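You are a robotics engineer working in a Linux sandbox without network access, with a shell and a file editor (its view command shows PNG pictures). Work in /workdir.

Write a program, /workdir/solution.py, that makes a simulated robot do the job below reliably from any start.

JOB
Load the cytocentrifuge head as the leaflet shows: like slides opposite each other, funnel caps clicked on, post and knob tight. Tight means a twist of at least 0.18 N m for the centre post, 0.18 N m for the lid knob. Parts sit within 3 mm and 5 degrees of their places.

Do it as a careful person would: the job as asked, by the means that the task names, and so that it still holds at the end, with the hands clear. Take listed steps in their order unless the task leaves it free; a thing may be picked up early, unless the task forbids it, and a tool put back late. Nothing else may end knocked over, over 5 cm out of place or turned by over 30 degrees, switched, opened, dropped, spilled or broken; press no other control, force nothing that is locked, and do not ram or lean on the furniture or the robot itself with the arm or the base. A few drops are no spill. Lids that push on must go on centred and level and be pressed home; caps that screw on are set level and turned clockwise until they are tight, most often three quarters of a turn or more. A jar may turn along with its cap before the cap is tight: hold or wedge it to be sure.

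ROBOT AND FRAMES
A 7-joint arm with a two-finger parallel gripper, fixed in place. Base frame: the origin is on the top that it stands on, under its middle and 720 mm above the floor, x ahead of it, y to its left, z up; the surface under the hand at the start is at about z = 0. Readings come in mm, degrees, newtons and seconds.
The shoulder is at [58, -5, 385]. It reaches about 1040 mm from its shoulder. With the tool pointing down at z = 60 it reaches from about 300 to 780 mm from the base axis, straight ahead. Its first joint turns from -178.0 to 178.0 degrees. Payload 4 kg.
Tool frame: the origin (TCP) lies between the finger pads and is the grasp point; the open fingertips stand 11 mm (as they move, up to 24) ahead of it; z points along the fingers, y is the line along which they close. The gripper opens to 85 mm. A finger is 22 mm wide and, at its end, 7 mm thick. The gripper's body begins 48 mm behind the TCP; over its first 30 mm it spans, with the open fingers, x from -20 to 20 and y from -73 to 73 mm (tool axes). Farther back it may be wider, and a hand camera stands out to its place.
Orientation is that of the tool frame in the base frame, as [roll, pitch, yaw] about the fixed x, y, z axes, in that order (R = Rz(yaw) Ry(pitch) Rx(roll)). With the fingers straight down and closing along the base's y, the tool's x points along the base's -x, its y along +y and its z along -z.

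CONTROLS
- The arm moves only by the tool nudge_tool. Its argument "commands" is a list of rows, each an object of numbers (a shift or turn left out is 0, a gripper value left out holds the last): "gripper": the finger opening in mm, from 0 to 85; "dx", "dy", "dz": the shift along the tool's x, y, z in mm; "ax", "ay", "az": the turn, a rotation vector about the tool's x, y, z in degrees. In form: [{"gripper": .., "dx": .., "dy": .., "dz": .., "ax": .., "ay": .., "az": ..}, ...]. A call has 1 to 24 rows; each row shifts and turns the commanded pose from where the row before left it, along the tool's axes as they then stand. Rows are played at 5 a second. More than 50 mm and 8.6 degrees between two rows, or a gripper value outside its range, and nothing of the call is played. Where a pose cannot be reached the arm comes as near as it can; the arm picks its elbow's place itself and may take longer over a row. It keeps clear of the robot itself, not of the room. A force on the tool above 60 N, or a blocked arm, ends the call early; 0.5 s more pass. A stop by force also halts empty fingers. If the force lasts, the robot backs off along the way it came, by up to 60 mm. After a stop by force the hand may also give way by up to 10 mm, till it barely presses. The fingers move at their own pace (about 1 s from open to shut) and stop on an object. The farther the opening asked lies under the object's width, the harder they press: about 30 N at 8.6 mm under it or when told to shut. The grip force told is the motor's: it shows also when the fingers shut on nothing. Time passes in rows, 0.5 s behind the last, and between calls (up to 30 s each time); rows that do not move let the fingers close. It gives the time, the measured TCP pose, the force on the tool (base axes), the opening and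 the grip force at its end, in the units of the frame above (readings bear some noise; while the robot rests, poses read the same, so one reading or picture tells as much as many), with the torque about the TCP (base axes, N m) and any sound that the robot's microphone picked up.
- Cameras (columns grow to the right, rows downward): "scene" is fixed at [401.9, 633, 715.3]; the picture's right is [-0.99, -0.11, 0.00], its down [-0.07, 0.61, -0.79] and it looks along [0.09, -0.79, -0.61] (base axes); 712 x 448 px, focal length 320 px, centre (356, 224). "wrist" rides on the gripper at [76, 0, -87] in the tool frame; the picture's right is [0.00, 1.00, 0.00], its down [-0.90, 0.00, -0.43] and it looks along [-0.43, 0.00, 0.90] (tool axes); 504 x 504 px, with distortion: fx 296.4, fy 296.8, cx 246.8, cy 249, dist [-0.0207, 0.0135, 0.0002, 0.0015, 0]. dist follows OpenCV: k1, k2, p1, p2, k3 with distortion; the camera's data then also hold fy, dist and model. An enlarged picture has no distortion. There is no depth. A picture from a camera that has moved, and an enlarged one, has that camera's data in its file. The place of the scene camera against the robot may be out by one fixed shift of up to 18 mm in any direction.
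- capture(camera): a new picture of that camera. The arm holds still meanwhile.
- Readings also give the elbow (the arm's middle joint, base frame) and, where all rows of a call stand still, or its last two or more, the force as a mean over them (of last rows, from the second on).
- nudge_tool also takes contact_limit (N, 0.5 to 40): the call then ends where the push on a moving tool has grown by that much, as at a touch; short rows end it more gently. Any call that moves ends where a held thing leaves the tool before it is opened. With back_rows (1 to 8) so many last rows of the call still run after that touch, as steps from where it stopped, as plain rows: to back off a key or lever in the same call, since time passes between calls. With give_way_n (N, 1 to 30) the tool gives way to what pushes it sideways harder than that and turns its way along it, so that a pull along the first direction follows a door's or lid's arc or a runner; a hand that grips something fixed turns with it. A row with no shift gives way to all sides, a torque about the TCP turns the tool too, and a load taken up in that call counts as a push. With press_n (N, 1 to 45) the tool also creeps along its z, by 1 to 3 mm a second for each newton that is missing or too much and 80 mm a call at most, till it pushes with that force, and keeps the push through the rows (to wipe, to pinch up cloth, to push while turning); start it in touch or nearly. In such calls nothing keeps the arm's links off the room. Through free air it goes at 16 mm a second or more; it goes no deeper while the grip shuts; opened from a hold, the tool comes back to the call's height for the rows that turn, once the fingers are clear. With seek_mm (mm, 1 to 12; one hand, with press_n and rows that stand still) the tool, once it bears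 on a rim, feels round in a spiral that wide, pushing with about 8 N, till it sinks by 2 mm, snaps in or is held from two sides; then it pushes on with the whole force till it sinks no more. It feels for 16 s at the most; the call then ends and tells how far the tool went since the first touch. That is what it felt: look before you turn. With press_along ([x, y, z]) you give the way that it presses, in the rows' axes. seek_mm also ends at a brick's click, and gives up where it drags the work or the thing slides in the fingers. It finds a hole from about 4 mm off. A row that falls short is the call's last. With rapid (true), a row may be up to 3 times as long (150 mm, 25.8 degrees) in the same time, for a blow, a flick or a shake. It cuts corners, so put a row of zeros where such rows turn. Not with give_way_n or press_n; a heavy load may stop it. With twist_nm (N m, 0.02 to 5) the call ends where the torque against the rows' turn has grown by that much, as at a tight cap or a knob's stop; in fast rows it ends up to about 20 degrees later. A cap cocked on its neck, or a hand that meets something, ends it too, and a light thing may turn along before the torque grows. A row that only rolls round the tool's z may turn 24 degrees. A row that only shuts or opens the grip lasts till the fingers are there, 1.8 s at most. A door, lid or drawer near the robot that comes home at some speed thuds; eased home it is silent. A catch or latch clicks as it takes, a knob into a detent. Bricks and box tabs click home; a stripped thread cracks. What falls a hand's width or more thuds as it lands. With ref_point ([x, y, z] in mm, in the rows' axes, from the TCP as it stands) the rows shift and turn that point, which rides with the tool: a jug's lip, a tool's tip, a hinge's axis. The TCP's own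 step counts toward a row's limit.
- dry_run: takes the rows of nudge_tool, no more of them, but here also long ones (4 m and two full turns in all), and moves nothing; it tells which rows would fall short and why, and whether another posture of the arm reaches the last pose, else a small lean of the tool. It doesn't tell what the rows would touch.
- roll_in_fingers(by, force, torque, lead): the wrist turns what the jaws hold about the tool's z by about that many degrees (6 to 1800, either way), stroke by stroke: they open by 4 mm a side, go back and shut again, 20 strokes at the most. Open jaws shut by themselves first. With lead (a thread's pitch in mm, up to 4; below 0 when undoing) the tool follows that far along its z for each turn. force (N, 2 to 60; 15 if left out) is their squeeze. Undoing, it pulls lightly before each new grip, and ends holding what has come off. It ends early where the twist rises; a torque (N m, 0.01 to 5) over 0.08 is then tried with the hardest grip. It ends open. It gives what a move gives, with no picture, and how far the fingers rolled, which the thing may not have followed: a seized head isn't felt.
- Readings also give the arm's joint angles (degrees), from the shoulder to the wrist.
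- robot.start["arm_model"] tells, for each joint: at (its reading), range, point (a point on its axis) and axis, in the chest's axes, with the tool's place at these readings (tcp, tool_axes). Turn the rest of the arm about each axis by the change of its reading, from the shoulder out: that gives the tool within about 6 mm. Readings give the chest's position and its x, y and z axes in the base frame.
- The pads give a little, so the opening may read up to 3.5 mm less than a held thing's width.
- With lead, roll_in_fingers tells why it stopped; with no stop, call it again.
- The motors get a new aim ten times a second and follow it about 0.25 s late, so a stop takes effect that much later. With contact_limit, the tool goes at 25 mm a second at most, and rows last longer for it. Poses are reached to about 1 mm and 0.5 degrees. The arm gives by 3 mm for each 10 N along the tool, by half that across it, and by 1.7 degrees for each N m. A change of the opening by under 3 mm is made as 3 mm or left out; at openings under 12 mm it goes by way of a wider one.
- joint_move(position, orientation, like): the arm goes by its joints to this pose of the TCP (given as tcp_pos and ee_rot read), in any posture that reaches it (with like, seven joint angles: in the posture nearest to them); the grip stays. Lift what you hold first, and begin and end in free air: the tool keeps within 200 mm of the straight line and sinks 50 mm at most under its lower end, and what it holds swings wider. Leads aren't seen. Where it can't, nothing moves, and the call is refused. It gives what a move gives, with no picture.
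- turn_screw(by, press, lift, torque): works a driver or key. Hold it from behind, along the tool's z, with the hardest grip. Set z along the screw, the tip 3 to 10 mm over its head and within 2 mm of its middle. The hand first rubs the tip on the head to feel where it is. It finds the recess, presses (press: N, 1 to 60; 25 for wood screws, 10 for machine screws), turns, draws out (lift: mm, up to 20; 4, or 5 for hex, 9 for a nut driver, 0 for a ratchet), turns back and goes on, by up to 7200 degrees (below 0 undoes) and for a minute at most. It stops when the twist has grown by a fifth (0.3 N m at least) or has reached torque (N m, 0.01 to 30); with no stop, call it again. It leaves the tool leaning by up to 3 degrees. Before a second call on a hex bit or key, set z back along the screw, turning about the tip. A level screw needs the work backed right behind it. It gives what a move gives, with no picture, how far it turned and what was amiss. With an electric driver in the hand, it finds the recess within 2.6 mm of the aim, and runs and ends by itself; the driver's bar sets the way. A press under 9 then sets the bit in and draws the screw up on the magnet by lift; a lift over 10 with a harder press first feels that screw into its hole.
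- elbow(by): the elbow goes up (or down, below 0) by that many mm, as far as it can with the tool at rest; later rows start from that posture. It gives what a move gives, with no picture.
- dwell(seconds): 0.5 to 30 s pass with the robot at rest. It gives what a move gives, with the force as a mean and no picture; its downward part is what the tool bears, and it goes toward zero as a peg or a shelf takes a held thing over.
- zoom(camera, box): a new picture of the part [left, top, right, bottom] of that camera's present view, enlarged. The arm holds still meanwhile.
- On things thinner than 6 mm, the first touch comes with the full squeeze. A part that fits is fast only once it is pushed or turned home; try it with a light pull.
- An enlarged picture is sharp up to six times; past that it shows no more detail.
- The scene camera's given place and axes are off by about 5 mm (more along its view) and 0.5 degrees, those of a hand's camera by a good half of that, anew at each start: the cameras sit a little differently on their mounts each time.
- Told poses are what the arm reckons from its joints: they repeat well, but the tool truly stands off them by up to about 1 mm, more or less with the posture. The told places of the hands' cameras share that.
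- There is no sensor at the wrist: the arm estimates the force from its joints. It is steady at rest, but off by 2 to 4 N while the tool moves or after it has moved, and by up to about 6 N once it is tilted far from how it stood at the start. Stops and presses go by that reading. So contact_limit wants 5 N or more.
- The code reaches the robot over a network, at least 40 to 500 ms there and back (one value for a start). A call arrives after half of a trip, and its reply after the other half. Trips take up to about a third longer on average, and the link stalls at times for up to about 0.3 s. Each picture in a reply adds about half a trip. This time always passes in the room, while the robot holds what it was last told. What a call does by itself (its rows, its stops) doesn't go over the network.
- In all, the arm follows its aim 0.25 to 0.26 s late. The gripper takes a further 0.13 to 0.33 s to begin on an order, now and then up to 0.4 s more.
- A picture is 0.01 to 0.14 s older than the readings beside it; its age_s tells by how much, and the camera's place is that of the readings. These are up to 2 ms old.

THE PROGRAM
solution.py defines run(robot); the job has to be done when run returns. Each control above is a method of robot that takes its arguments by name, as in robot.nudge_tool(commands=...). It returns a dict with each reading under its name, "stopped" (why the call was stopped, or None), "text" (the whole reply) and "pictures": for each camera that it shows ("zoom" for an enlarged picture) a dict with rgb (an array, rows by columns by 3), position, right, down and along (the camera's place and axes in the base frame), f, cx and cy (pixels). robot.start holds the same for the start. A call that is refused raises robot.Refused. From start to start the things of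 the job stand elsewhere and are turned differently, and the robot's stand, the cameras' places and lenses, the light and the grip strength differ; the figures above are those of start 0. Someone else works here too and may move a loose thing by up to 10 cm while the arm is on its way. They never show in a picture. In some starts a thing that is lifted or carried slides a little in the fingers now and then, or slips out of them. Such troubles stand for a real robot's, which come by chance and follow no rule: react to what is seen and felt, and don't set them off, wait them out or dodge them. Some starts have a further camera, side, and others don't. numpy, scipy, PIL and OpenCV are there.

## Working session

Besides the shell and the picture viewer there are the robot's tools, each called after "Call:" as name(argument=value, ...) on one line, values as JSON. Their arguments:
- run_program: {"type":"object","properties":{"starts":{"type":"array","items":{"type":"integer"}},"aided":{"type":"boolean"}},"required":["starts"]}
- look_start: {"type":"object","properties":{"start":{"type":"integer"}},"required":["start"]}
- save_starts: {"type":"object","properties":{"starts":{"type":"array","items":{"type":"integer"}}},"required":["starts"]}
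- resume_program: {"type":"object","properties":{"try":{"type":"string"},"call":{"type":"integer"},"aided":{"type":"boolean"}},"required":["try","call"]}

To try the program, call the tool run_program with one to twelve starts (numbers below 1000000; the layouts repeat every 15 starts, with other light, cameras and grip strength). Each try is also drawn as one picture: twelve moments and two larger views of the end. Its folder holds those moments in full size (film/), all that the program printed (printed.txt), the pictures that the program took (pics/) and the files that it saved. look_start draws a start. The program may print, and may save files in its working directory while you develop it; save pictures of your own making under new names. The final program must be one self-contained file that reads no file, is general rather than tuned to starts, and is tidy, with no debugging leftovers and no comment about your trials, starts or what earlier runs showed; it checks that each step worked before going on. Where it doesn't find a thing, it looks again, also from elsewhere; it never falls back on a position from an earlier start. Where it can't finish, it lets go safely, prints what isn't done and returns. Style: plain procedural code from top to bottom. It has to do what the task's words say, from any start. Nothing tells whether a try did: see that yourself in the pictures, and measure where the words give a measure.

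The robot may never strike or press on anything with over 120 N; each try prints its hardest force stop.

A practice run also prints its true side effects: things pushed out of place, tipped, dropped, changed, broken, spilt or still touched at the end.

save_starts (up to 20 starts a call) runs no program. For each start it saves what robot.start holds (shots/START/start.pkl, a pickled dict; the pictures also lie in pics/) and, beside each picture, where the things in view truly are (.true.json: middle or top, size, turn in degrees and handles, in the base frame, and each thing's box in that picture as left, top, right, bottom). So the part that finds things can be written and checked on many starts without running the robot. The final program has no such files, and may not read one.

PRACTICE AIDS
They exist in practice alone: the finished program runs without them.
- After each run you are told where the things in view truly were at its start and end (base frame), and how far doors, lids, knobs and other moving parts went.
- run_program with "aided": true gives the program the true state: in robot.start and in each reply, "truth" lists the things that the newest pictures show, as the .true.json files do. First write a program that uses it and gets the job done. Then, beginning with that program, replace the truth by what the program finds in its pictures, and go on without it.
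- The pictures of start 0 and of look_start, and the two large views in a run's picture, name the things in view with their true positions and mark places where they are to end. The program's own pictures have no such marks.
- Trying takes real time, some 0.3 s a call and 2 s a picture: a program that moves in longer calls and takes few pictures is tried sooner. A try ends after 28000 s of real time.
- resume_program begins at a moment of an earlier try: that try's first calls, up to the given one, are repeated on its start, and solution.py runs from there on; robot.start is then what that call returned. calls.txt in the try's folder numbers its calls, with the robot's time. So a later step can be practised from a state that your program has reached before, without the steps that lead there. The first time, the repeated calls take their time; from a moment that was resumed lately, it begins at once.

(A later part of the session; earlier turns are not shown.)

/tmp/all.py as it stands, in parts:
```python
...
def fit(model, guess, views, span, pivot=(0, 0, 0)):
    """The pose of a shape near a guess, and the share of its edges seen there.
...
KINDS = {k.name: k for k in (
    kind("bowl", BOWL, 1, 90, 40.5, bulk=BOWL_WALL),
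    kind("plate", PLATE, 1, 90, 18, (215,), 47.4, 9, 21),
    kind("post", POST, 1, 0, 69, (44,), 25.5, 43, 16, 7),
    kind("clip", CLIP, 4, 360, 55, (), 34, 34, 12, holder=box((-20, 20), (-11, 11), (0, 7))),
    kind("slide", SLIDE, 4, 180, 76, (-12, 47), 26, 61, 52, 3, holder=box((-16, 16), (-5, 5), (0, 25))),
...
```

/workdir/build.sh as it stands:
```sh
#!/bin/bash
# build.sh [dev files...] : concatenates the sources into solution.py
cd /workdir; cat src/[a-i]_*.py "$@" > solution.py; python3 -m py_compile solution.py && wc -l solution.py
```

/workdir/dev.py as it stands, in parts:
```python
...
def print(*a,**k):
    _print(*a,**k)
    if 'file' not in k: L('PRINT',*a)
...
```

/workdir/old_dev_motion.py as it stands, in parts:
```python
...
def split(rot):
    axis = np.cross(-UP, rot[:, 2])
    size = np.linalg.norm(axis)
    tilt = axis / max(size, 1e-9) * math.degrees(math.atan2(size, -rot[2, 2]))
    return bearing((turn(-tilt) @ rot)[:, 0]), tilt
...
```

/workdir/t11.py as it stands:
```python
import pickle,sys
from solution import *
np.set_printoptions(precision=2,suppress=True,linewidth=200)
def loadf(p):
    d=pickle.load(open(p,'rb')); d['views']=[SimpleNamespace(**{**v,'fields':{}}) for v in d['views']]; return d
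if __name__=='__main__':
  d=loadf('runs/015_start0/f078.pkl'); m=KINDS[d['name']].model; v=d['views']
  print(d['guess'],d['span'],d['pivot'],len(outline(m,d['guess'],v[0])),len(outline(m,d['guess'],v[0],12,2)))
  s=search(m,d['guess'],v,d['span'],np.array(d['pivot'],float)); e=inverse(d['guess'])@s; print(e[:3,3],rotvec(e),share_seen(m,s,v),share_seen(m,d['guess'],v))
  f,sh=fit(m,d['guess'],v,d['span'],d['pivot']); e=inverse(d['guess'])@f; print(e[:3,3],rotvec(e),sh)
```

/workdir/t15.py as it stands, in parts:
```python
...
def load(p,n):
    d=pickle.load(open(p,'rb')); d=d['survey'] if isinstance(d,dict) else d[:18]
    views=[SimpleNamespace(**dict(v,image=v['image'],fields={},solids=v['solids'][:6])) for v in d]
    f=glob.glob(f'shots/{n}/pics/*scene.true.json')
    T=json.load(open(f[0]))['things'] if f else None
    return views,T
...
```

```bash
cd /workdir && cat > t25.py <<'EOF'
from t11 import *
import glob,re,json,collections
S=collections.defaultdict(list)
for run in sorted(glob.glob('runs/021_*')):
    st=int(run.split('start')[1])%15; tr=json.load(open(f'shots/{st}/pics/000_scene.true.json'))['things']; best={}
    for l in open(run+'/log.txt'):
        m=re.match(r'(\d+) +FIT (\d+) measure_loose (funnel|clip) ([\d.]+)',l)
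        if m: best[m[1]]=max(best.get(m[1],(0,)),(float(m[4]),int(m[2]),m[3]))
    for old,n,k in list(best.values())[:40]:
        if old<0.55: continue
        d=loadf(f'{run}/f{n:03d}.pkl'); v=d['views']; high=v[0].camera[2,3]>330
        f,s=fit(KINDS[k].resting,d['frame'],v,(2,2,0,0,0,4),d['pivot'])
        dist=min(np.hypot(t['centre'][0]-f[0,3],t['centre'][1]-f[1,3]) for t in tr if k in t['name'].split()[-1])
        S[k,'high' if high else 'low',dist<18].append((round(s,2),old))
for k in sorted(S): a=sorted(S[k]); print(k,len(a),np.median(a,0),a[:8] if k[2] else a[::-1][:8])
EOF
python3 t25.py; cat o1.txt | tail -7
```

```text
('clip', 'high', np.False_) 2 [0.56 0.6 ] [(0.6, 0.6), (0.52, 0.6)]
('clip', 'high', np.True_) 21 [0.96 0.96] [(0.9, 0.9), (0.95, 0.95), (0.95, 0.95), (0.95, 0.95), (0.96, 0.96), (0.96, 0.96), (0.96, 0.96), (0.96, 0.96)]
('clip', 'low', np.True_) 40 [0.92 0.92] [(0.8, 0.8), (0.81, 0.81), (0.84, 0.84), (0.85, 0.85), (0.87, 0.85), (0.87, 0.87), (0.87, 0.87), (0.88, 0.88)]
('funnel', 'high', np.False_) 13 [0.48 0.56] [(0.62, 0.55), (0.59, 0.58), (0.57, 0.65), (0.57, 0.57), (0.54, 0.58), (0.53, 0.56), (0.48, 0.58), (0.45, 0.56)]
('funnel', 'high', np.True_) 24 [1. 1.] [(0.94, 0.9), (0.94, 0.94), (0.94, 0.94), (0.94, 0.97), (0.94, 1.0), (0.97, 0.97), (0.97, 0.97), (0.97, 0.97)]
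('funnel', 'low', np.False_) 1 [0.91 0.79] [(0.91, 0.79)]
('funnel', 'low', np.True_) 61 [0.9 0.9] [(0.8, 0.82), (0.81, 0.74), (0.81, 0.79), (0.81, 0.85), (0.82, 0.78), (0.82, 0.81), (0.82, 0.82), (0.82, 0.87)]
7 0.0 r774(67.5,-16,0) r714(67.5,-2,0) via r836(67.5,-34,0) r714(67.5,-2,0) via r898(22.5,-36,3) r714(67.5,-2,0)
8 0.0 r806(67.5,-24,0) r747(67.5,-10,0) r689(112.5,0,0) via r866(22.5,-30,3) r689(112.5,0,0)
9 0.0 r775(67.5,-16,0) r712(112.5,0,0) r653(112.5,0,0) via r838(67.5,-36,0) r653(112.5,0,0)
10 0.0 r757(67.5,-12,0) r700(112.5,0,0) via r817(67.5,-26,0) r700(112.5,0,0) via r877(22.5,-32,3) r700(112.5,0,0)
11 0.0 r785(67.5,-18,0) r725(67.5,-4,0) via r846(67.5,-36,0) r725(67.5,-4,0) via r909(22.5,-40,3) r725(67.5,-4,0)
12 0.0 r809(67.5,-24,0) r754(67.5,-10,0) r702(112.5,0,0) via r867(22.5,-32,3) r702(112.5,0,0)
13 0.0 r813(67.5,-24,0) r756(67.5,-12,0) r703(112.5,0,0) via r871(22.5,-32,3) r703(112.5,0,0)
```

```bash
cd /workdir && ./build.sh dev.py && python3 -m pyflakes solution.py 2>&1 | head
```

```text
1501 solution.py
python3.13: No module named pyflakes
```

Call:
run_program(starts=[30,31,32,33,35,37,39,41,43,44])

```text
start 30: the program ran to its end; ended at 1120 s after 456 calls; force stops 0; side effects: none; picture: runs/025_start30/film.png
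truly, at the start (base frame, mm): rotor bowl middle [550.0, -19.0, 26.0], turned 136.0 degrees; carrier plate middle [312.0, 75.0, 16.0], turned 135.0 degrees; slide clip middle [489.0, 166.0, 33.0], turned 135.0 degrees; cell slide middle [445.0, 123.0, 42.0], turned 135.0 degrees; sample funnel middle [899.0, -206.0, 37.0], turned 139.0 degrees; slide clip middle [440.0, 216.0, 33.0], turned 135.0 degrees; cell slide middle [347.0, 222.0, 42.0], turned 135.0 degrees; sample funnel middle [846.0, -160.0, 37.0], turned 139.0 degrees; slide clip middle [391.0, 266.0, 33.0], turned 135.0 degrees; cell slide middle [396.0, 172.0, 42.0], turned 135.0 degrees; sample funnel middle [793.0, -114.0, 37.0], turned 139.0 degrees; slide clip middle [342.0, 315.0, 33.0], turned 135.0 degrees; cell slide middle [298.0, 272.0, 42.0], turned 135.0 degrees; sample funnel middle [740.0, -68.0, 37.0], turned 139.0 degrees; rotor lid middle [729.0, -302.0, 52.0], turned 139.0 degrees; funnel cap middle [677.0, -125.0, 10.0], turned 139.0 degrees
truly, at the end (base frame, mm): rotor bowl middle [550.0, -19.0, 26.0], turned 136.0 degrees; carrier plate middle [551.0, -19.0, 24.0], turned 137.0 degrees; slide clip middle [500.0, 29.0, 47.0], turned 47.0 degrees; cell slide middle [605.0, -70.0, 62.0], turned -133.0 degrees; sample funnel middle [511.0, 18.0, 57.0], turned 47.0 degrees; slide clip middle [503.0, -70.0, 47.0], turned 137.0 degrees; cell slide middle [602.0, 35.0, 62.0], turned -43.0 degrees; sample funnel middle [589.0, 20.0, 57.0], turned -43.0 degrees; slide clip middle [599.0, 32.0, 47.0], turned -43.0 degrees; cell slide middle [497.0, 31.0, 62.0], turned 47.0 degrees; sample funnel middle [591.0, -56.0, 57.0], turned -133.0 degrees; slide clip middle [602.0, -67.0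, 47.0], turned -133.0 degrees; cell slide middle [501.0, -73.0, 62.0], turned 137.0 degrees; sample funnel middle [514.0, -59.0, 57.0], turned 137.0 degrees; rotor lid middle [551.0, -20.0, 80.0], turned 175.0 degrees; funnel cap middle [515.0, 14.0, 87.0], turned 105.0 degrees
the head is loaded
real 2458 s

start 31: the program ran to its end; ended at 1145 s after 490 calls; force stops 0; side effects: none; picture: runs/025_start31/film.png
truly, at the start (base frame, mm): rotor bowl middle [556.0, -9.0, 26.0], turned 140.0 degrees; carrier plate middle [357.0, 124.0, 16.0], turned 136.0 degrees; slide clip middle [532.0, 218.0, 33.0], turned 136.0 degrees; cell slide middle [489.0, 174.0, 42.0], turned 136.0 degrees; sample funnel middle [934.0, -197.0, 37.0], turned 132.0 degrees; slide clip middle [482.0, 267.0, 33.0], turned 136.0 degrees; cell slide middle [389.0, 271.0, 42.0], turned 136.0 degrees; sample funnel middle [887.0, -145.0, 37.0], turned 132.0 degrees; slide clip middle [432.0, 316.0, 33.0], turned 136.0 degrees; cell slide middle [439.0, 223.0, 42.0], turned 136.0 degrees; sample funnel middle [840.0, -93.0, 37.0], turned 132.0 degrees; slide clip middle [382.0, 365.0, 33.0], turned 136.0 degrees; cell slide middle [339.0, 320.0, 42.0], turned 136.0 degrees; sample funnel middle [793.0, -42.0, 37.0], turned 132.0 degrees; rotor lid middle [754.0, -273.0, 52.0], turned 132.0 degrees; funnel cap middle [724.0, -91.0, 10.0], turned 132.0 degrees
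truly, at the end (base frame, mm): rotor bowl middle [557.0, -9.0, 26.0], turned 140.0 degrees; carrier plate middle [557.0, -9.0, 24.0], turned 140.0 degrees; slide clip middle [503.0, 36.0, 47.0], turned 50.0 degrees; cell slide middle [509.0, -66.0, 62.0], turned 140.0 degrees; sample funnel middle [522.0, -51.0, 57.0], turned 140.0 degrees; slide clip middle [512.0, -63.0, 47.0], turned 140.0 degrees; cell slide middle [614.0, -57.0, 62.0], turned -130.0 degrees; sample funnel middle [516.0, 27.0, 57.0], turned 50.0 degrees; slide clip middle [603.0, 44.0, 47.0], turned -40.0 degrees; cell slide middle [605.0, 47.0, 62.0], turned -40.0 degrees; sample funnel middle [593.0, 32.0, 57.0], turned -40.0 degrees; slide clip middle [611.0, -55.0, 47.0], turned -130.0 degrees; cell slide middle [501.0, 39.0, 62.0], turned 50.0 degrees; sample funnel middle [599.0, -44.0, 57.0], turned -130.0 degrees; rotor lid middle [557.0, -9.0, 80.0], turned 158.0 degrees; funnel cap middle [520.0, 23.0, 87.0], turned 98.0 degrees
the head is loaded
real 2499 s

start 32: the program ran to its end; ended at 1201 s after 458 calls; force stops 0; side effects: none; picture: runs/025_start32/film.png
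truly, at the start (base frame, mm): rotor bowl middle [523.0, -42.0, 26.0], turned 135.0 degrees; carrier plate middle [312.0, 87.0, 16.0], turned 131.0 degrees; slide clip middle [495.0, 166.0, 33.0], turned 131.0 degrees; cell slide middle [448.0, 125.0, 42.0], turned 131.0 degrees; sample funnel middle [901.0, -230.0, 37.0], turned 132.0 degrees; slide clip middle [449.0, 219.0, 33.0], turned 131.0 degrees; cell slide middle [356.0, 231.0, 42.0], turned 131.0 degrees; sample funnel middle [854.0, -178.0, 37.0], turned 132.0 degrees; slide clip middle [403.0, 272.0, 33.0], turned 131.0 degrees; cell slide middle [402.0, 178.0, 42.0], turned 131.0 degrees; sample funnel middle [808.0, -126.0, 37.0], turned 132.0 degrees; slide clip middle [357.0, 325.0, 33.0], turned 131.0 degrees; cell slide middle [311.0, 284.0, 42.0], turned 131.0 degrees; sample funnel middle [761.0, -74.0, 37.0], turned 132.0 degrees; rotor lid middle [721.0, -305.0, 52.0], turned 132.0 degrees; funnel cap middle [691.0, -123.0, 10.0], turned 132.0 degrees
truly, at the end (base frame, mm): rotor bowl middle [508.0, -93.0, 26.0], turned 135.0 degrees; carrier plate middle [509.0, -93.0, 24.0], turned 135.0 degrees; slide clip middle [459.0, -42.0, 47.0], turned 45.0 degrees; cell slide middle [560.0, -145.0, 62.0], turned -136.0 degrees; sample funnel middle [471.0, -54.0, 57.0], turned 45.0 degrees; slide clip middle [459.0, -142.0, 47.0], turned 135.0 degrees; cell slide middle [456.0, -146.0, 62.0], turned 135.0 degrees; sample funnel middle [548.0, -55.0, 57.0], turned -45.0 degrees; slide clip middle [558.0, -142.0, 47.0], turned -136.0 degrees; cell slide middle [457.0, -39.0, 62.0], turned 45.0 degrees; sample funnel middle [547.0, -131.0, 57.0], turned -136.0 degrees; slide clip middle [559.0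, -43.0, 47.0], turned -45.0 degrees; cell slide middle [562.0, -41.0, 62.0], turned -45.0 degrees; sample funnel middle [471.0, -132.0, 57.0], turned 135.0 degrees; rotor lid middle [508.0, -93.0, 80.0], turned 138.0 degrees; funnel cap middle [475.0, -58.0, 87.0], turned 94.0 degrees
the head is loaded
real 2558 s

start 33: the program ran to its end; ended at 2303 s after 1075 calls; force stops 0; side effects: none; picture: runs/025_start33/film.png
truly, at the start (base frame, mm): rotor bowl middle [581.0, 14.0, 26.0], turned 136.0 degrees; carrier plate middle [353.0, 131.0, 16.0], turned 131.0 degrees; slide clip middle [535.0, 212.0, 33.0], turned 131.0 degrees; cell slide middle [488.0, 171.0, 42.0], turned 131.0 degrees; sample funnel middle [937.0, -159.0, 37.0], turned 137.0 degrees; slide clip middle [489.0, 264.0, 33.0], turned 131.0 degrees; cell slide middle [396.0, 276.0, 42.0], turned 131.0 degrees; sample funnel middle [886.0, -112.0, 37.0], turned 137.0 degrees; slide clip middle [442.0, 317.0, 33.0], turned 131.0 degrees; cell slide middle [442.0, 223.0, 42.0], turned 131.0 degrees; sample funnel middle [834.0, -65.0, 37.0], turned 137.0 degrees; slide clip middle [396.0, 369.0, 33.0], turned 131.0 degrees; cell slide middle [349.0, 328.0, 42.0], turned 131.0 degrees; sample funnel middle [783.0, -17.0, 37.0], turned 137.0 degrees; rotor lid middle [765.0, -251.0, 52.0], turned 137.0 degrees; funnel cap middle [718.0, -73.0, 10.0], turned 137.0 degrees
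truly, at the end (base frame, mm): rotor bowl middle [581.0, 14.0, 26.0], turned 136.0 degrees; carrier plate middle [581.0, 14.0, 24.0], turned 136.0 degrees; slide clip middle [531.0, 62.0, 47.0], turned 46.0 degrees; cell slide middle [531.0, -39.0, 62.0], turned 137.0 degrees; sample funnel middle [937.0, -145.0, 18.0], turned 118.0 degrees; slide clip middle [532.0, -36.0, 47.0], turned 137.0 degrees; cell slide middle [528.0, 65.0, 62.0], turned 46.0 degrees; sample funnel middle [542.0, 51.0, 57.0], turned 46.0 degrees; slide clip middle [632.0, -35.0, 47.0], turned -134.0 degrees; cell slide middle [633.0, 67.0, 62.0], turned -44.0 degrees; sample funnel middle [619.0, 53.0, 57.0], turned -44.0 degrees; slide clip middle [630.0, 64.0, 47.0], turned -44.0 degrees; cell slide middle [635.0, -37.0, 62.0], turned -134.0 degrees; sample funnel middle [621.0, -24.0, 57.0], turned -134.0 degrees; rotor lid middle [765.0, -251.0, 52.0], turned 137.0 degrees; funnel cap middle [718.0, -73.0, 10.0], turned 137.0 degrees
the funnel cannot be set down
the funnel cannot be set down
the funnel cannot be set down
the funnel cannot be set down
the funnel cannot be set down
a funnel is not to be found
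a funnel is not to be found
a funnel is not to be found
a funnel is not to be found
a funnel is not to be found
a funnel could not be put in
not done: funnels, caps, lid, knob
real 3908 s

start 35: the program ran to its end; ended at 1070 s after 444 calls; force stops 0; side effects: none; picture: runs/025_start35/film.png
truly, at the start (base frame, mm): rotor bowl middle [523.0, -42.0, 26.0], turned 135.0 degrees; carrier plate middle [326.0, 87.0, 16.0], turned 134.0 degrees; slide clip middle [505.0, 174.0, 33.0], turned 134.0 degrees; cell slide middle [460.0, 131.0, 42.0], turned 134.0 degrees; sample funnel middle [894.0, -199.0, 37.0], turned 139.0 degrees; slide clip middle [456.0, 225.0, 33.0], turned 134.0 degrees; cell slide middle [363.0, 233.0, 42.0], turned 134.0 degrees; sample funnel middle [841.0, -153.0, 37.0], turned 139.0 degrees; slide clip middle [408.0, 275.0, 33.0], turned 134.0 degrees; cell slide middle [411.0, 182.0, 42.0], turned 134.0 degrees; sample funnel middle [788.0, -107.0, 37.0], turned 139.0 degrees; slide clip middle [360.0, 326.0, 33.0], turned 134.0 degrees; cell slide middle [315.0, 283.0, 42.0], turned 134.0 degrees; sample funnel middle [735.0, -62.0, 37.0], turned 139.0 degrees; rotor lid middle [724.0, -296.0, 52.0], turned 139.0 degrees; funnel cap middle [672.0, -119.0, 10.0], turned 139.0 degrees
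truly, at the end (base frame, mm): rotor bowl middle [523.0, -42.0, 26.0], turned 135.0 degrees; carrier plate middle [524.0, -42.0, 24.0], turned 135.0 degrees; slide clip middle [474.0, 7.0, 47.0], turned 45.0 degrees; cell slide middle [472.0, -95.0, 62.0], turned 135.0 degrees; sample funnel middle [485.0, -5.0, 57.0], turned 45.0 degrees; slide clip middle [475.0, -92.0, 47.0], turned 135.0 degrees; cell slide middle [471.0, 10.0, 62.0], turned 45.0 degrees; sample funnel middle [563.0, -4.0, 57.0], turned -45.0 degrees; slide clip middle [574.0, 8.0, 47.0], turned -45.0 degrees; cell slide middle [576.0, 10.0, 62.0], turned -45.0 degrees; sample funnel middle [563.0, -80.0, 57.0], turned -135.0 degrees; slide clip middle [574.0, -92.0, 47.0], turned -135.0 degrees; cell slide middle [577.0, -94.0, 62.0], turned -135.0 degrees; sample funnel middle [487.0, -82.0, 57.0], turned 135.0 degrees; rotor lid middle [524.0, -42.0, 80.0], turned 169.0 degrees; funnel cap middle [489.0, -9.0, 87.0], turned 108.0 degrees
the head is loaded
real 2367 s

start 37: the program ran to its end; ended at 1192 s after 508 calls; force stops 0; side effects: none; picture: runs/025_start37/film.png
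truly, at the start (base frame, mm): rotor bowl middle [559.0, -78.0, 26.0], turned 135.0 degrees; carrier plate middle [357.0, 61.0, 16.0], turned 131.0 degrees; slide clip middle [540.0, 140.0, 33.0], turned 131.0 degrees; cell slide middle [493.0, 99.0, 42.0], turned 131.0 degrees; sample funnel middle [929.0, -252.0, 37.0], turned 138.0 degrees; slide clip middle [494.0, 193.0, 33.0], turned 131.0 degrees; cell slide middle [402.0, 205.0, 42.0], turned 131.0 degrees; sample funnel middle [878.0, -204.0, 37.0], turned 138.0 degrees; slide clip middle [449.0, 246.0, 33.0], turned 131.0 degrees; cell slide middle [447.0, 152.0, 42.0], turned 131.0 degrees; sample funnel middle [826.0, -157.0, 37.0], turned 138.0 degrees; slide clip middle [403.0, 299.0, 33.0], turned 131.0 degrees; cell slide middle [356.0, 258.0, 42.0], turned 131.0 degrees; sample funnel middle [774.0, -110.0, 37.0], turned 138.0 degrees; rotor lid middle [757.0, -344.0, 52.0], turned 138.0 degrees; funnel cap middle [710.0, -166.0, 10.0], turned 138.0 degrees
truly, at the end (base frame, mm): rotor bowl middle [559.0, -78.0, 26.0], turned 135.0 degrees; carrier plate middle [559.0, -78.0, 24.0], turned 135.0 degrees; slide clip middle [510.0, -28.0, 47.0], turned 45.0 degrees; cell slide middle [612.0, -130.0, 62.0], turned -135.0 degrees; sample funnel middle [521.0, -117.0, 57.0], turned 135.0 degrees; slide clip middle [510.0, -128.0, 47.0], turned 135.0 degrees; cell slide middle [612.0, -26.0, 62.0], turned -45.0 degrees; sample funnel middle [522.0, -39.0, 57.0], turned 45.0 degrees; slide clip middle [609.0, -28.0, 47.0], turned -45.0 degrees; cell slide middle [507.0, -25.0, 62.0], turned 45.0 degrees; sample funnel middle [599.0, -40.0, 57.0], turned -45.0 degrees; slide clip middle [609.0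, -127.0, 47.0], turned -135.0 degrees; cell slide middle [507.0, -131.0, 62.0], turned 135.0 degrees; sample funnel middle [598.0, -116.0, 57.0], turned -135.0 degrees; rotor lid middle [559.0, -78.0, 80.0], turned 153.0 degrees; funnel cap middle [526.0, -43.0, 87.0], turned 115.0 degrees
the cap is not where it was
the head is loaded
real 2571 s

start 39: the program ran to its end; ended at 1189 s after 491 calls; force stops 0; side effects: none; picture: runs/025_start39/film.png
truly, at the start (base frame, mm): rotor bowl middle [500.0, -72.0, 26.0], turned 138.0 degrees; carrier plate middle [298.0, 55.0, 16.0], turned 137.0 degrees; slide clip middle [471.0, 154.0, 33.0], turned 137.0 degrees; cell slide middle [429.0, 108.0, 42.0], turned 137.0 degrees; sample funnel middle [865.0, -255.0, 37.0], turned 137.0 degrees; slide clip middle [419.0, 201.0, 33.0], turned 137.0 degrees; cell slide middle [326.0, 203.0, 42.0], turned 137.0 degrees; sample funnel middle [814.0, -208.0, 37.0], turned 137.0 degrees; slide clip middle [368.0, 248.0, 33.0], turned 137.0 degrees; cell slide middle [377.0, 155.0, 42.0], turned 137.0 degrees; sample funnel middle [762.0, -160.0, 37.0], turned 137.0 degrees; slide clip middle [316.0, 296.0, 33.0], turned 137.0 degrees; cell slide middle [274.0, 250.0, 42.0], turned 137.0 degrees; sample funnel middle [711.0, -113.0, 37.0], turned 137.0 degrees; rotor lid middle [693.0, -347.0, 52.0], turned 137.0 degrees; funnel cap middle [647.0, -168.0, 10.0], turned 137.0 degrees
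truly, at the end (base frame, mm): rotor bowl middle [500.0, -72.0, 26.0], turned 138.0 degrees; carrier plate middle [501.0, -72.0, 24.0], turned 139.0 degrees; slide clip middle [448.0, -25.0, 47.0], turned 49.0 degrees; cell slide middle [557.0, -122.0, 62.0], turned -131.0 degrees; sample funnel middle [460.0, -36.0, 57.0], turned 49.0 degrees; slide clip middle [455.0, -125.0, 47.0], turned 139.0 degrees; cell slide middle [550.0, -17.0, 62.0], turned -41.0 degrees; sample funnel middle [537.0, -32.0, 57.0], turned -41.0 degrees; slide clip middle [547.0, -20.0, 47.0], turned -41.0 degrees; cell slide middle [445.0, -22.0, 62.0], turned 49.0 degrees; sample funnel middle [542.0, -108.0, 57.0], turned -131.0 degrees; slide clip middle [553.0, -119.0, 47.0], turned -131.0 degrees; cell slide middle [451.0, -127.0, 62.0], turned 139.0 degrees; sample funnel middle [466.0, -113.0, 57.0], turned 139.0 degrees; rotor lid middle [500.0, -72.0, 80.0], turned 150.0 degrees; funnel cap middle [464.0, -39.0, 87.0], turned 118.0 degrees
the fingers did not close on the cap
the head is loaded
real 2559 s

start 41: the program ran to its end; ended at 1420 s after 587 calls; force stops 0; side effects: none; picture: runs/025_start41/film.png
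truly, at the start (base frame, mm): rotor bowl middle [559.0, -7.0, 26.0], turned 135.0 degrees; carrier plate middle [361.0, 118.0, 16.0], turned 138.0 degrees; slide clip middle [533.0, 219.0, 33.0], turned 138.0 degrees; cell slide middle [492.0, 173.0, 42.0], turned 138.0 degrees; sample funnel middle [958.0, -182.0, 37.0], turned 142.0 degrees; slide clip middle [481.0, 266.0, 33.0], turned 138.0 degrees; cell slide middle [387.0, 267.0, 42.0], turned 138.0 degrees; sample funnel middle [902.0, -140.0, 37.0], turned 142.0 degrees; slide clip middle [429.0, 313.0, 33.0], turned 138.0 degrees; cell slide middle [439.0, 220.0, 42.0], turned 138.0 degrees; sample funnel middle [847.0, -97.0, 37.0], turned 142.0 degrees; slide clip middle [377.0, 360.0, 33.0], turned 138.0 degrees; cell slide middle [335.0, 313.0, 42.0], turned 138.0 degrees; sample funnel middle [791.0, -54.0, 37.0], turned 142.0 degrees; rotor lid middle [794.0, -289.0, 52.0], turned 142.0 degrees; funnel cap middle [732.0, -115.0, 10.0], turned 142.0 degrees
truly, at the end (base frame, mm): rotor bowl middle [559.0, -7.0, 26.0], turned 135.0 degrees; carrier plate middle [559.0, -7.0, 24.0], turned 135.0 degrees; slide clip middle [509.0, 43.0, 47.0], turned 46.0 degrees; cell slide middle [508.0, -60.0, 62.0], turned 135.0 degrees; sample funnel middle [521.0, -46.0, 57.0], turned 135.0 degrees; slide clip middle [510.0, -57.0, 47.0], turned 135.0 degrees; cell slide middle [612.0, -59.0, 62.0], turned -135.0 degrees; sample funnel middle [521.0, 32.0, 57.0], turned 46.0 degrees; slide clip middle [609.0, 43.0, 47.0], turned -45.0 degrees; cell slide middle [611.0, 47.0, 62.0], turned -45.0 degrees; sample funnel middle [598.0, 31.0, 57.0], turned -45.0 degrees; slide clip middle [609.0, -56.0,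 47.0], turned -135.0 degrees; cell slide middle [507.0, 46.0, 62.0], turned 46.0 degrees; sample funnel middle [598.0, -44.0, 57.0], turned -135.0 degrees; rotor lid middle [559.0, -7.0, 80.0], turned 164.0 degrees; funnel cap middle [525.0, 28.0, 87.0], turned 108.0 degrees
the fingers did not close on the cap
the head is loaded
real 2847 s

start 43: the program ran to its end; ended at 1262 s after 560 calls; force stops 0; side effects: none; picture: runs/025_start43/film.png
truly, at the start (base frame, mm): rotor bowl middle [528.0, -30.0, 26.0], turned 138.0 degrees; carrier plate middle [303.0, 83.0, 16.0], turned 134.0 degrees; slide clip middle [482.0, 171.0, 33.0], turned 134.0 degrees; cell slide middle [437.0, 128.0, 42.0], turned 134.0 degrees; sample funnel middle [904.0, -245.0, 37.0], turned 131.0 degrees; slide clip middle [433.0, 222.0, 33.0], turned 134.0 degrees; cell slide middle [340.0, 230.0, 42.0], turned 134.0 degrees; sample funnel middle [859.0, -192.0, 37.0], turned 131.0 degrees; slide clip middle [385.0, 272.0, 33.0], turned 134.0 degrees; cell slide middle [388.0, 179.0, 42.0], turned 134.0 degrees; sample funnel middle [813.0, -139.0, 37.0], turned 131.0 degrees; slide clip middle [336.0, 323.0, 33.0], turned 134.0 degrees; cell slide middle [292.0, 280.0, 42.0], turned 134.0 degrees; sample funnel middle [768.0, -86.0, 37.0], turned 131.0 degrees; rotor lid middle [722.0, -315.0, 52.0], turned 131.0 degrees; funnel cap middle [697.0, -133.0, 10.0], turned 131.0 degrees
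truly, at the end (base frame, mm): rotor bowl middle [528.0, -30.0, 26.0], turned 138.0 degrees; carrier plate middle [529.0, -30.0, 24.0], turned 138.0 degrees; slide clip middle [476.0, 17.0, 47.0], turned 48.0 degrees; cell slide middle [480.0, -85.0, 62.0], turned 138.0 degrees; sample funnel middle [489.0, 7.0, 57.0], turned 48.0 degrees; slide clip middle [482.0, -82.0, 47.0], turned 138.0 degrees; cell slide middle [473.0, 20.0, 62.0], turned 48.0 degrees; sample funnel middle [565.0, 10.0, 57.0], turned -42.0 degrees; slide clip middle [576.0, 22.0, 47.0], turned -42.0 degrees; cell slide middle [579.0, 25.0, 62.0], turned -42.0 degrees; sample funnel middle [569.0, -66.0, 57.0], turned -132.0 degrees; slide clip middle [581.0, -76.0, 47.0], turned -132.0 degrees; cell slide middle [585.0, -79.0, 62.0], turned -132.0 degrees; sample funnel middle [493.0, -71.0, 57.0], turned 138.0 degrees; rotor lid middle [529.0, -30.0, 80.0], turned 155.0 degrees; funnel cap middle [493.0, 4.0, 87.0], turned 104.0 degrees
a post is not to be found
the head is loaded
real 2641 s

start 44: the program ran to its end; ended at 1054 s after 433 calls; force stops 0; side effects: none; picture: runs/025_start44/film.png
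truly, at the start (base frame, mm): rotor bowl middle [523.0, -51.0, 26.0], turned 132.0 degrees; carrier plate middle [316.0, 92.0, 16.0], turned 133.0 degrees; slide clip middle [496.0, 177.0, 33.0], turned 133.0 degrees; cell slide middle [450.0, 135.0, 42.0], turned 133.0 degrees; sample funnel middle [905.0, -230.0, 37.0], turned 134.0 degrees; slide clip middle [448.0, 228.0, 33.0], turned 133.0 degrees; cell slide middle [355.0, 238.0, 42.0], turned 133.0 degrees; sample funnel middle [857.0, -179.0, 37.0], turned 134.0 degrees; slide clip middle [401.0, 280.0, 33.0], turned 133.0 degrees; cell slide middle [403.0, 186.0, 42.0], turned 133.0 degrees; sample funnel middle [809.0, -129.0, 37.0], turned 134.0 degrees; slide clip middle [353.0, 331.0, 33.0], turned 133.0 degrees; cell slide middle [308.0, 289.0, 42.0], turned 133.0 degrees; sample funnel middle [761.0, -78.0, 37.0], turned 134.0 degrees; rotor lid middle [727.0, -310.0, 52.0], turned 134.0 degrees; funnel cap middle [693.0, -129.0, 10.0], turned 134.0 degrees
truly, at the end (base frame, mm): rotor bowl middle [523.0, -51.0, 26.0], turned 132.0 degrees; carrier plate middle [524.0, -51.0, 24.0], turned 132.0 degrees; slide clip middle [477.0, 2.0, 47.0], turned 42.0 degrees; cell slide middle [470.0, -101.0, 62.0], turned 132.0 degrees; sample funnel middle [488.0, -10.0, 57.0], turned 42.0 degrees; slide clip middle [472.0, -98.0, 47.0], turned 132.0 degrees; cell slide middle [475.0, 5.0, 62.0], turned 42.0 degrees; sample funnel middle [565.0, -15.0, 57.0], turned -48.0 degrees; slide clip middle [571.0, -103.0, 47.0], turned -138.0 degrees; cell slide middle [580.0, -2.0, 62.0], turned -48.0 degrees; sample funnel middle [561.0, -91.0, 57.0], turned -138.0 degrees; slide clip middle [576.0, -4.0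, 47.0], turned -48.0 degrees; cell slide middle [574.0, -106.0, 62.0], turned -138.0 degrees; sample funnel middle [484.0, -87.0, 57.0], turned 132.0 degrees; rotor lid middle [524.0, -51.0, 80.0], turned 155.0 degrees; funnel cap middle [491.0, -14.0, 87.0], turned 95.0 degrees
the head is loaded
real 2272 s
```

```bash
cd /workdir && ls && wc -l src/*.py dev.py && grep -nE "TAKE|LOWERED|PRINT|SNAP" runs/025_start33/log.txt | tail -80
```

```text
__pycache__
build.sh
dev.py
devv.py
edit.py
exp1.py
exp2.py
exp3.py
exp4.py
fs.py
fs2.py
lib0.py
mont.py
o1.txt
o2.txt
old_dev_motion.py
pfit.py
pics
runs
shots
solution.py
src
src_v1
src_v2
src_v3
start0
t1.py
t10.py
t11.py
t12.py
t13.py
t14.py
t15.py
t16.py
t17.py
t18.py
t19.py
t2.py
t20.py
t21.py
t22.py
t23.py
t24.py
t25.py
t3.py
t4.py
t5.py
t6.py
t7.py
t8.py
t9.py
tools.py
v
x1.py
x2.py
   84 src/a_head.py
  128 src/b_shapes.py
  203 src/c_vision.py
  206 src/d_motion.py
  175 src/e_finding.py
  108 src/f_planning.py
  320 src/g_handling.py
  168 src/h_job.py
   18 src/i_run.py
   91 dev.py
 1501 total
58:62 SNAP found real 344s
61:64 TAKE plate (75, 0, 0)
73:75   LOWERED plate [ 0.4  0.  -1.1] [-0.1  0.1  0.1]
77:78 SNAP plate real 393s
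80:80 TAKE post (45, 0, 0)
92:90   LOWERED post [ 0.  -0.7  2.4] [ 0.1  0.1 -0.2]
105:102 SNAP post real 611s
110:105 TAKE clip (-90, 0, 0)
124:117   LOWERED clip [-0.5  0.3 -0.6] [ 0.1  0.1 -0.1]
131:122 TAKE clip (-90, 0, 0)
144:132   LOWERED clip [-0.3  0.  -0.4] [ 0.  -0.1  0.1]
151:137 TAKE clip (-90, 0, 0)
164:148   LOWERED clip [-0.1  0.4 -0.9] [0.  0.1 0.1]
172:154 TAKE clip (-90, 0, 0)
184:164   LOWERED clip [-0.1 -0.  -0.5] [ 0. -0. -0.]
188:167 SNAP clips real 915s
191:169 TAKE slide (-90, 0, 0)
203:179   LOWERED slide [-0.7 -0.8  0.2] [0.1 0.  0.1]
209:184 TAKE slide (-90, 0, 0)
222:195   LOWERED slide [ 0.3  0.2 -1.5] [ 0.1  0.1 -0.1]
229:201 TAKE slide (-90, 0, 0)
241:211   LOWERED slide [-0.9  0.1 -1.1] [-0.  -0.2  0.2]
247:216 TAKE slide (-90, 0, 0)
259:226   LOWERED slide [ 0.4 -0.9  0.7] [ 0.1  0.  -0.1]
263:229 SNAP slides real 1211s
268:231 TAKE funnel (np.float64(67.5), -14, 0)
284:244   LOWERED funnel [ 0.3  0.3 -0.9] [ 0.1  0.3 -0. ]
293:250 TAKE funnel (np.float64(67.5), -2, 0)
311:264   LOWERED funnel [-0.2  1.  -1.2] [-0.   0.  -0.3]
319:269 TAKE funnel (np.float64(67.5), -28, 0)
329:277   LOWERED funnel [ 0.4 -0.4 -1. ] [-0.1  0.1 -0.3]
336:281 TAKE funnel (np.float64(67.5), -2, 0)
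352:294   LOWERED funnel [ 0.3 -0.7 -0.5] [0.  0.  0.1]
360:299 TAKE funnel (np.float64(22.5), -34, 3)
372:309   LOWERED funnel [-1.1 -1.3 11.1] [-0.3  0.3 -0.2]
380:314   LOWERED funnel [-1.4 -1.3 11.3] [-0.   0.6  0.3]
388:319   LOWERED funnel [-1.8 -0.8 10.8] [-0.   0.3  0.1]
390:320 PRINT the funnel cannot be set down
396:324   LOWERED funnel [ 0.1 -0.8 10.5] [-0.1 -0.3 -0. ]
403:329   LOWERED funnel [-1.  -1.2 11. ] [-0.2  0.1 -0.2]
410:334   LOWERED funnel [-1.2 -0.7 -0.2] [ 0.3  0.3 -0. ]
434:369 TAKE funnel (np.float64(22.5), -34, 3)
445:377   LOWERED funnel [-1.9 -1.6 10.7] [-0.2  0.6  0.3]
455:384   LOWERED funnel [-6.1 -3.1  9.3] [ 0.   0.5 -0.1]
462:389   LOWERED funnel [ 0.1 -0.7 11.6] [-0.1 -0.1  0. ]
464:390 PRINT the funnel cannot be set down
470:394   LOWERED funnel [-1.8  0.3 -1.8] [0.3 0.3 0.2]
495:432 TAKE funnel (np.float64(22.5), -34, 3)
506:441   LOWERED funnel [-1.6 -0.8 11.1] [0.  0.4 0.2]
514:446   LOWERED funnel [-3.5 -2.6 10.7] [-0.2  0.5  0. ]
521:451   LOWERED funnel [-0.8 -0.6 11.4] [ 0.  -0.1 -0. ]
523:452 PRINT the funnel cannot be set down
530:457   LOWERED funnel [-1.5 -0.2 -0.9] [ 0.1  0.2 -0.2]
554:492 TAKE funnel (np.float64(22.5), -34, 3)
565:501   LOWERED funnel [-4.7 -3.1 10. ] [-0.2  0.8  0.2]
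573:506   LOWERED funnel [-2.1 -1.5 10.9] [-0.3  0.6 -0.1]
580:511   LOWERED funnel [-4.1 -3.  10.4] [-0.3  0.5  0.3]
582:512 PRINT the funnel cannot be set down
591:518   LOWERED funnel [-1.2  0.2 11.2] [ 0.2  0.4 -0.2]
601:525   LOWERED funnel [-1.9 -1.4 10.8] [ 0.2  0.5 -0. ]
609:531   LOWERED funnel [-5.3 -3.3 10.2] [-0.3  0.9  0.1]
611:532 PRINT the funnel cannot be set down
703:626 PRINT a funnel is not to be found
792:717 PRINT a funnel is not to be found
871:802 PRINT a funnel is not to be found
960:893 PRINT a funnel is not to be found
1048:983 PRINT a funnel is not to be found
1137:1074 PRINT a funnel could not be put in
1139:1075 PRINT not done: funnels, caps, lid, knob
```

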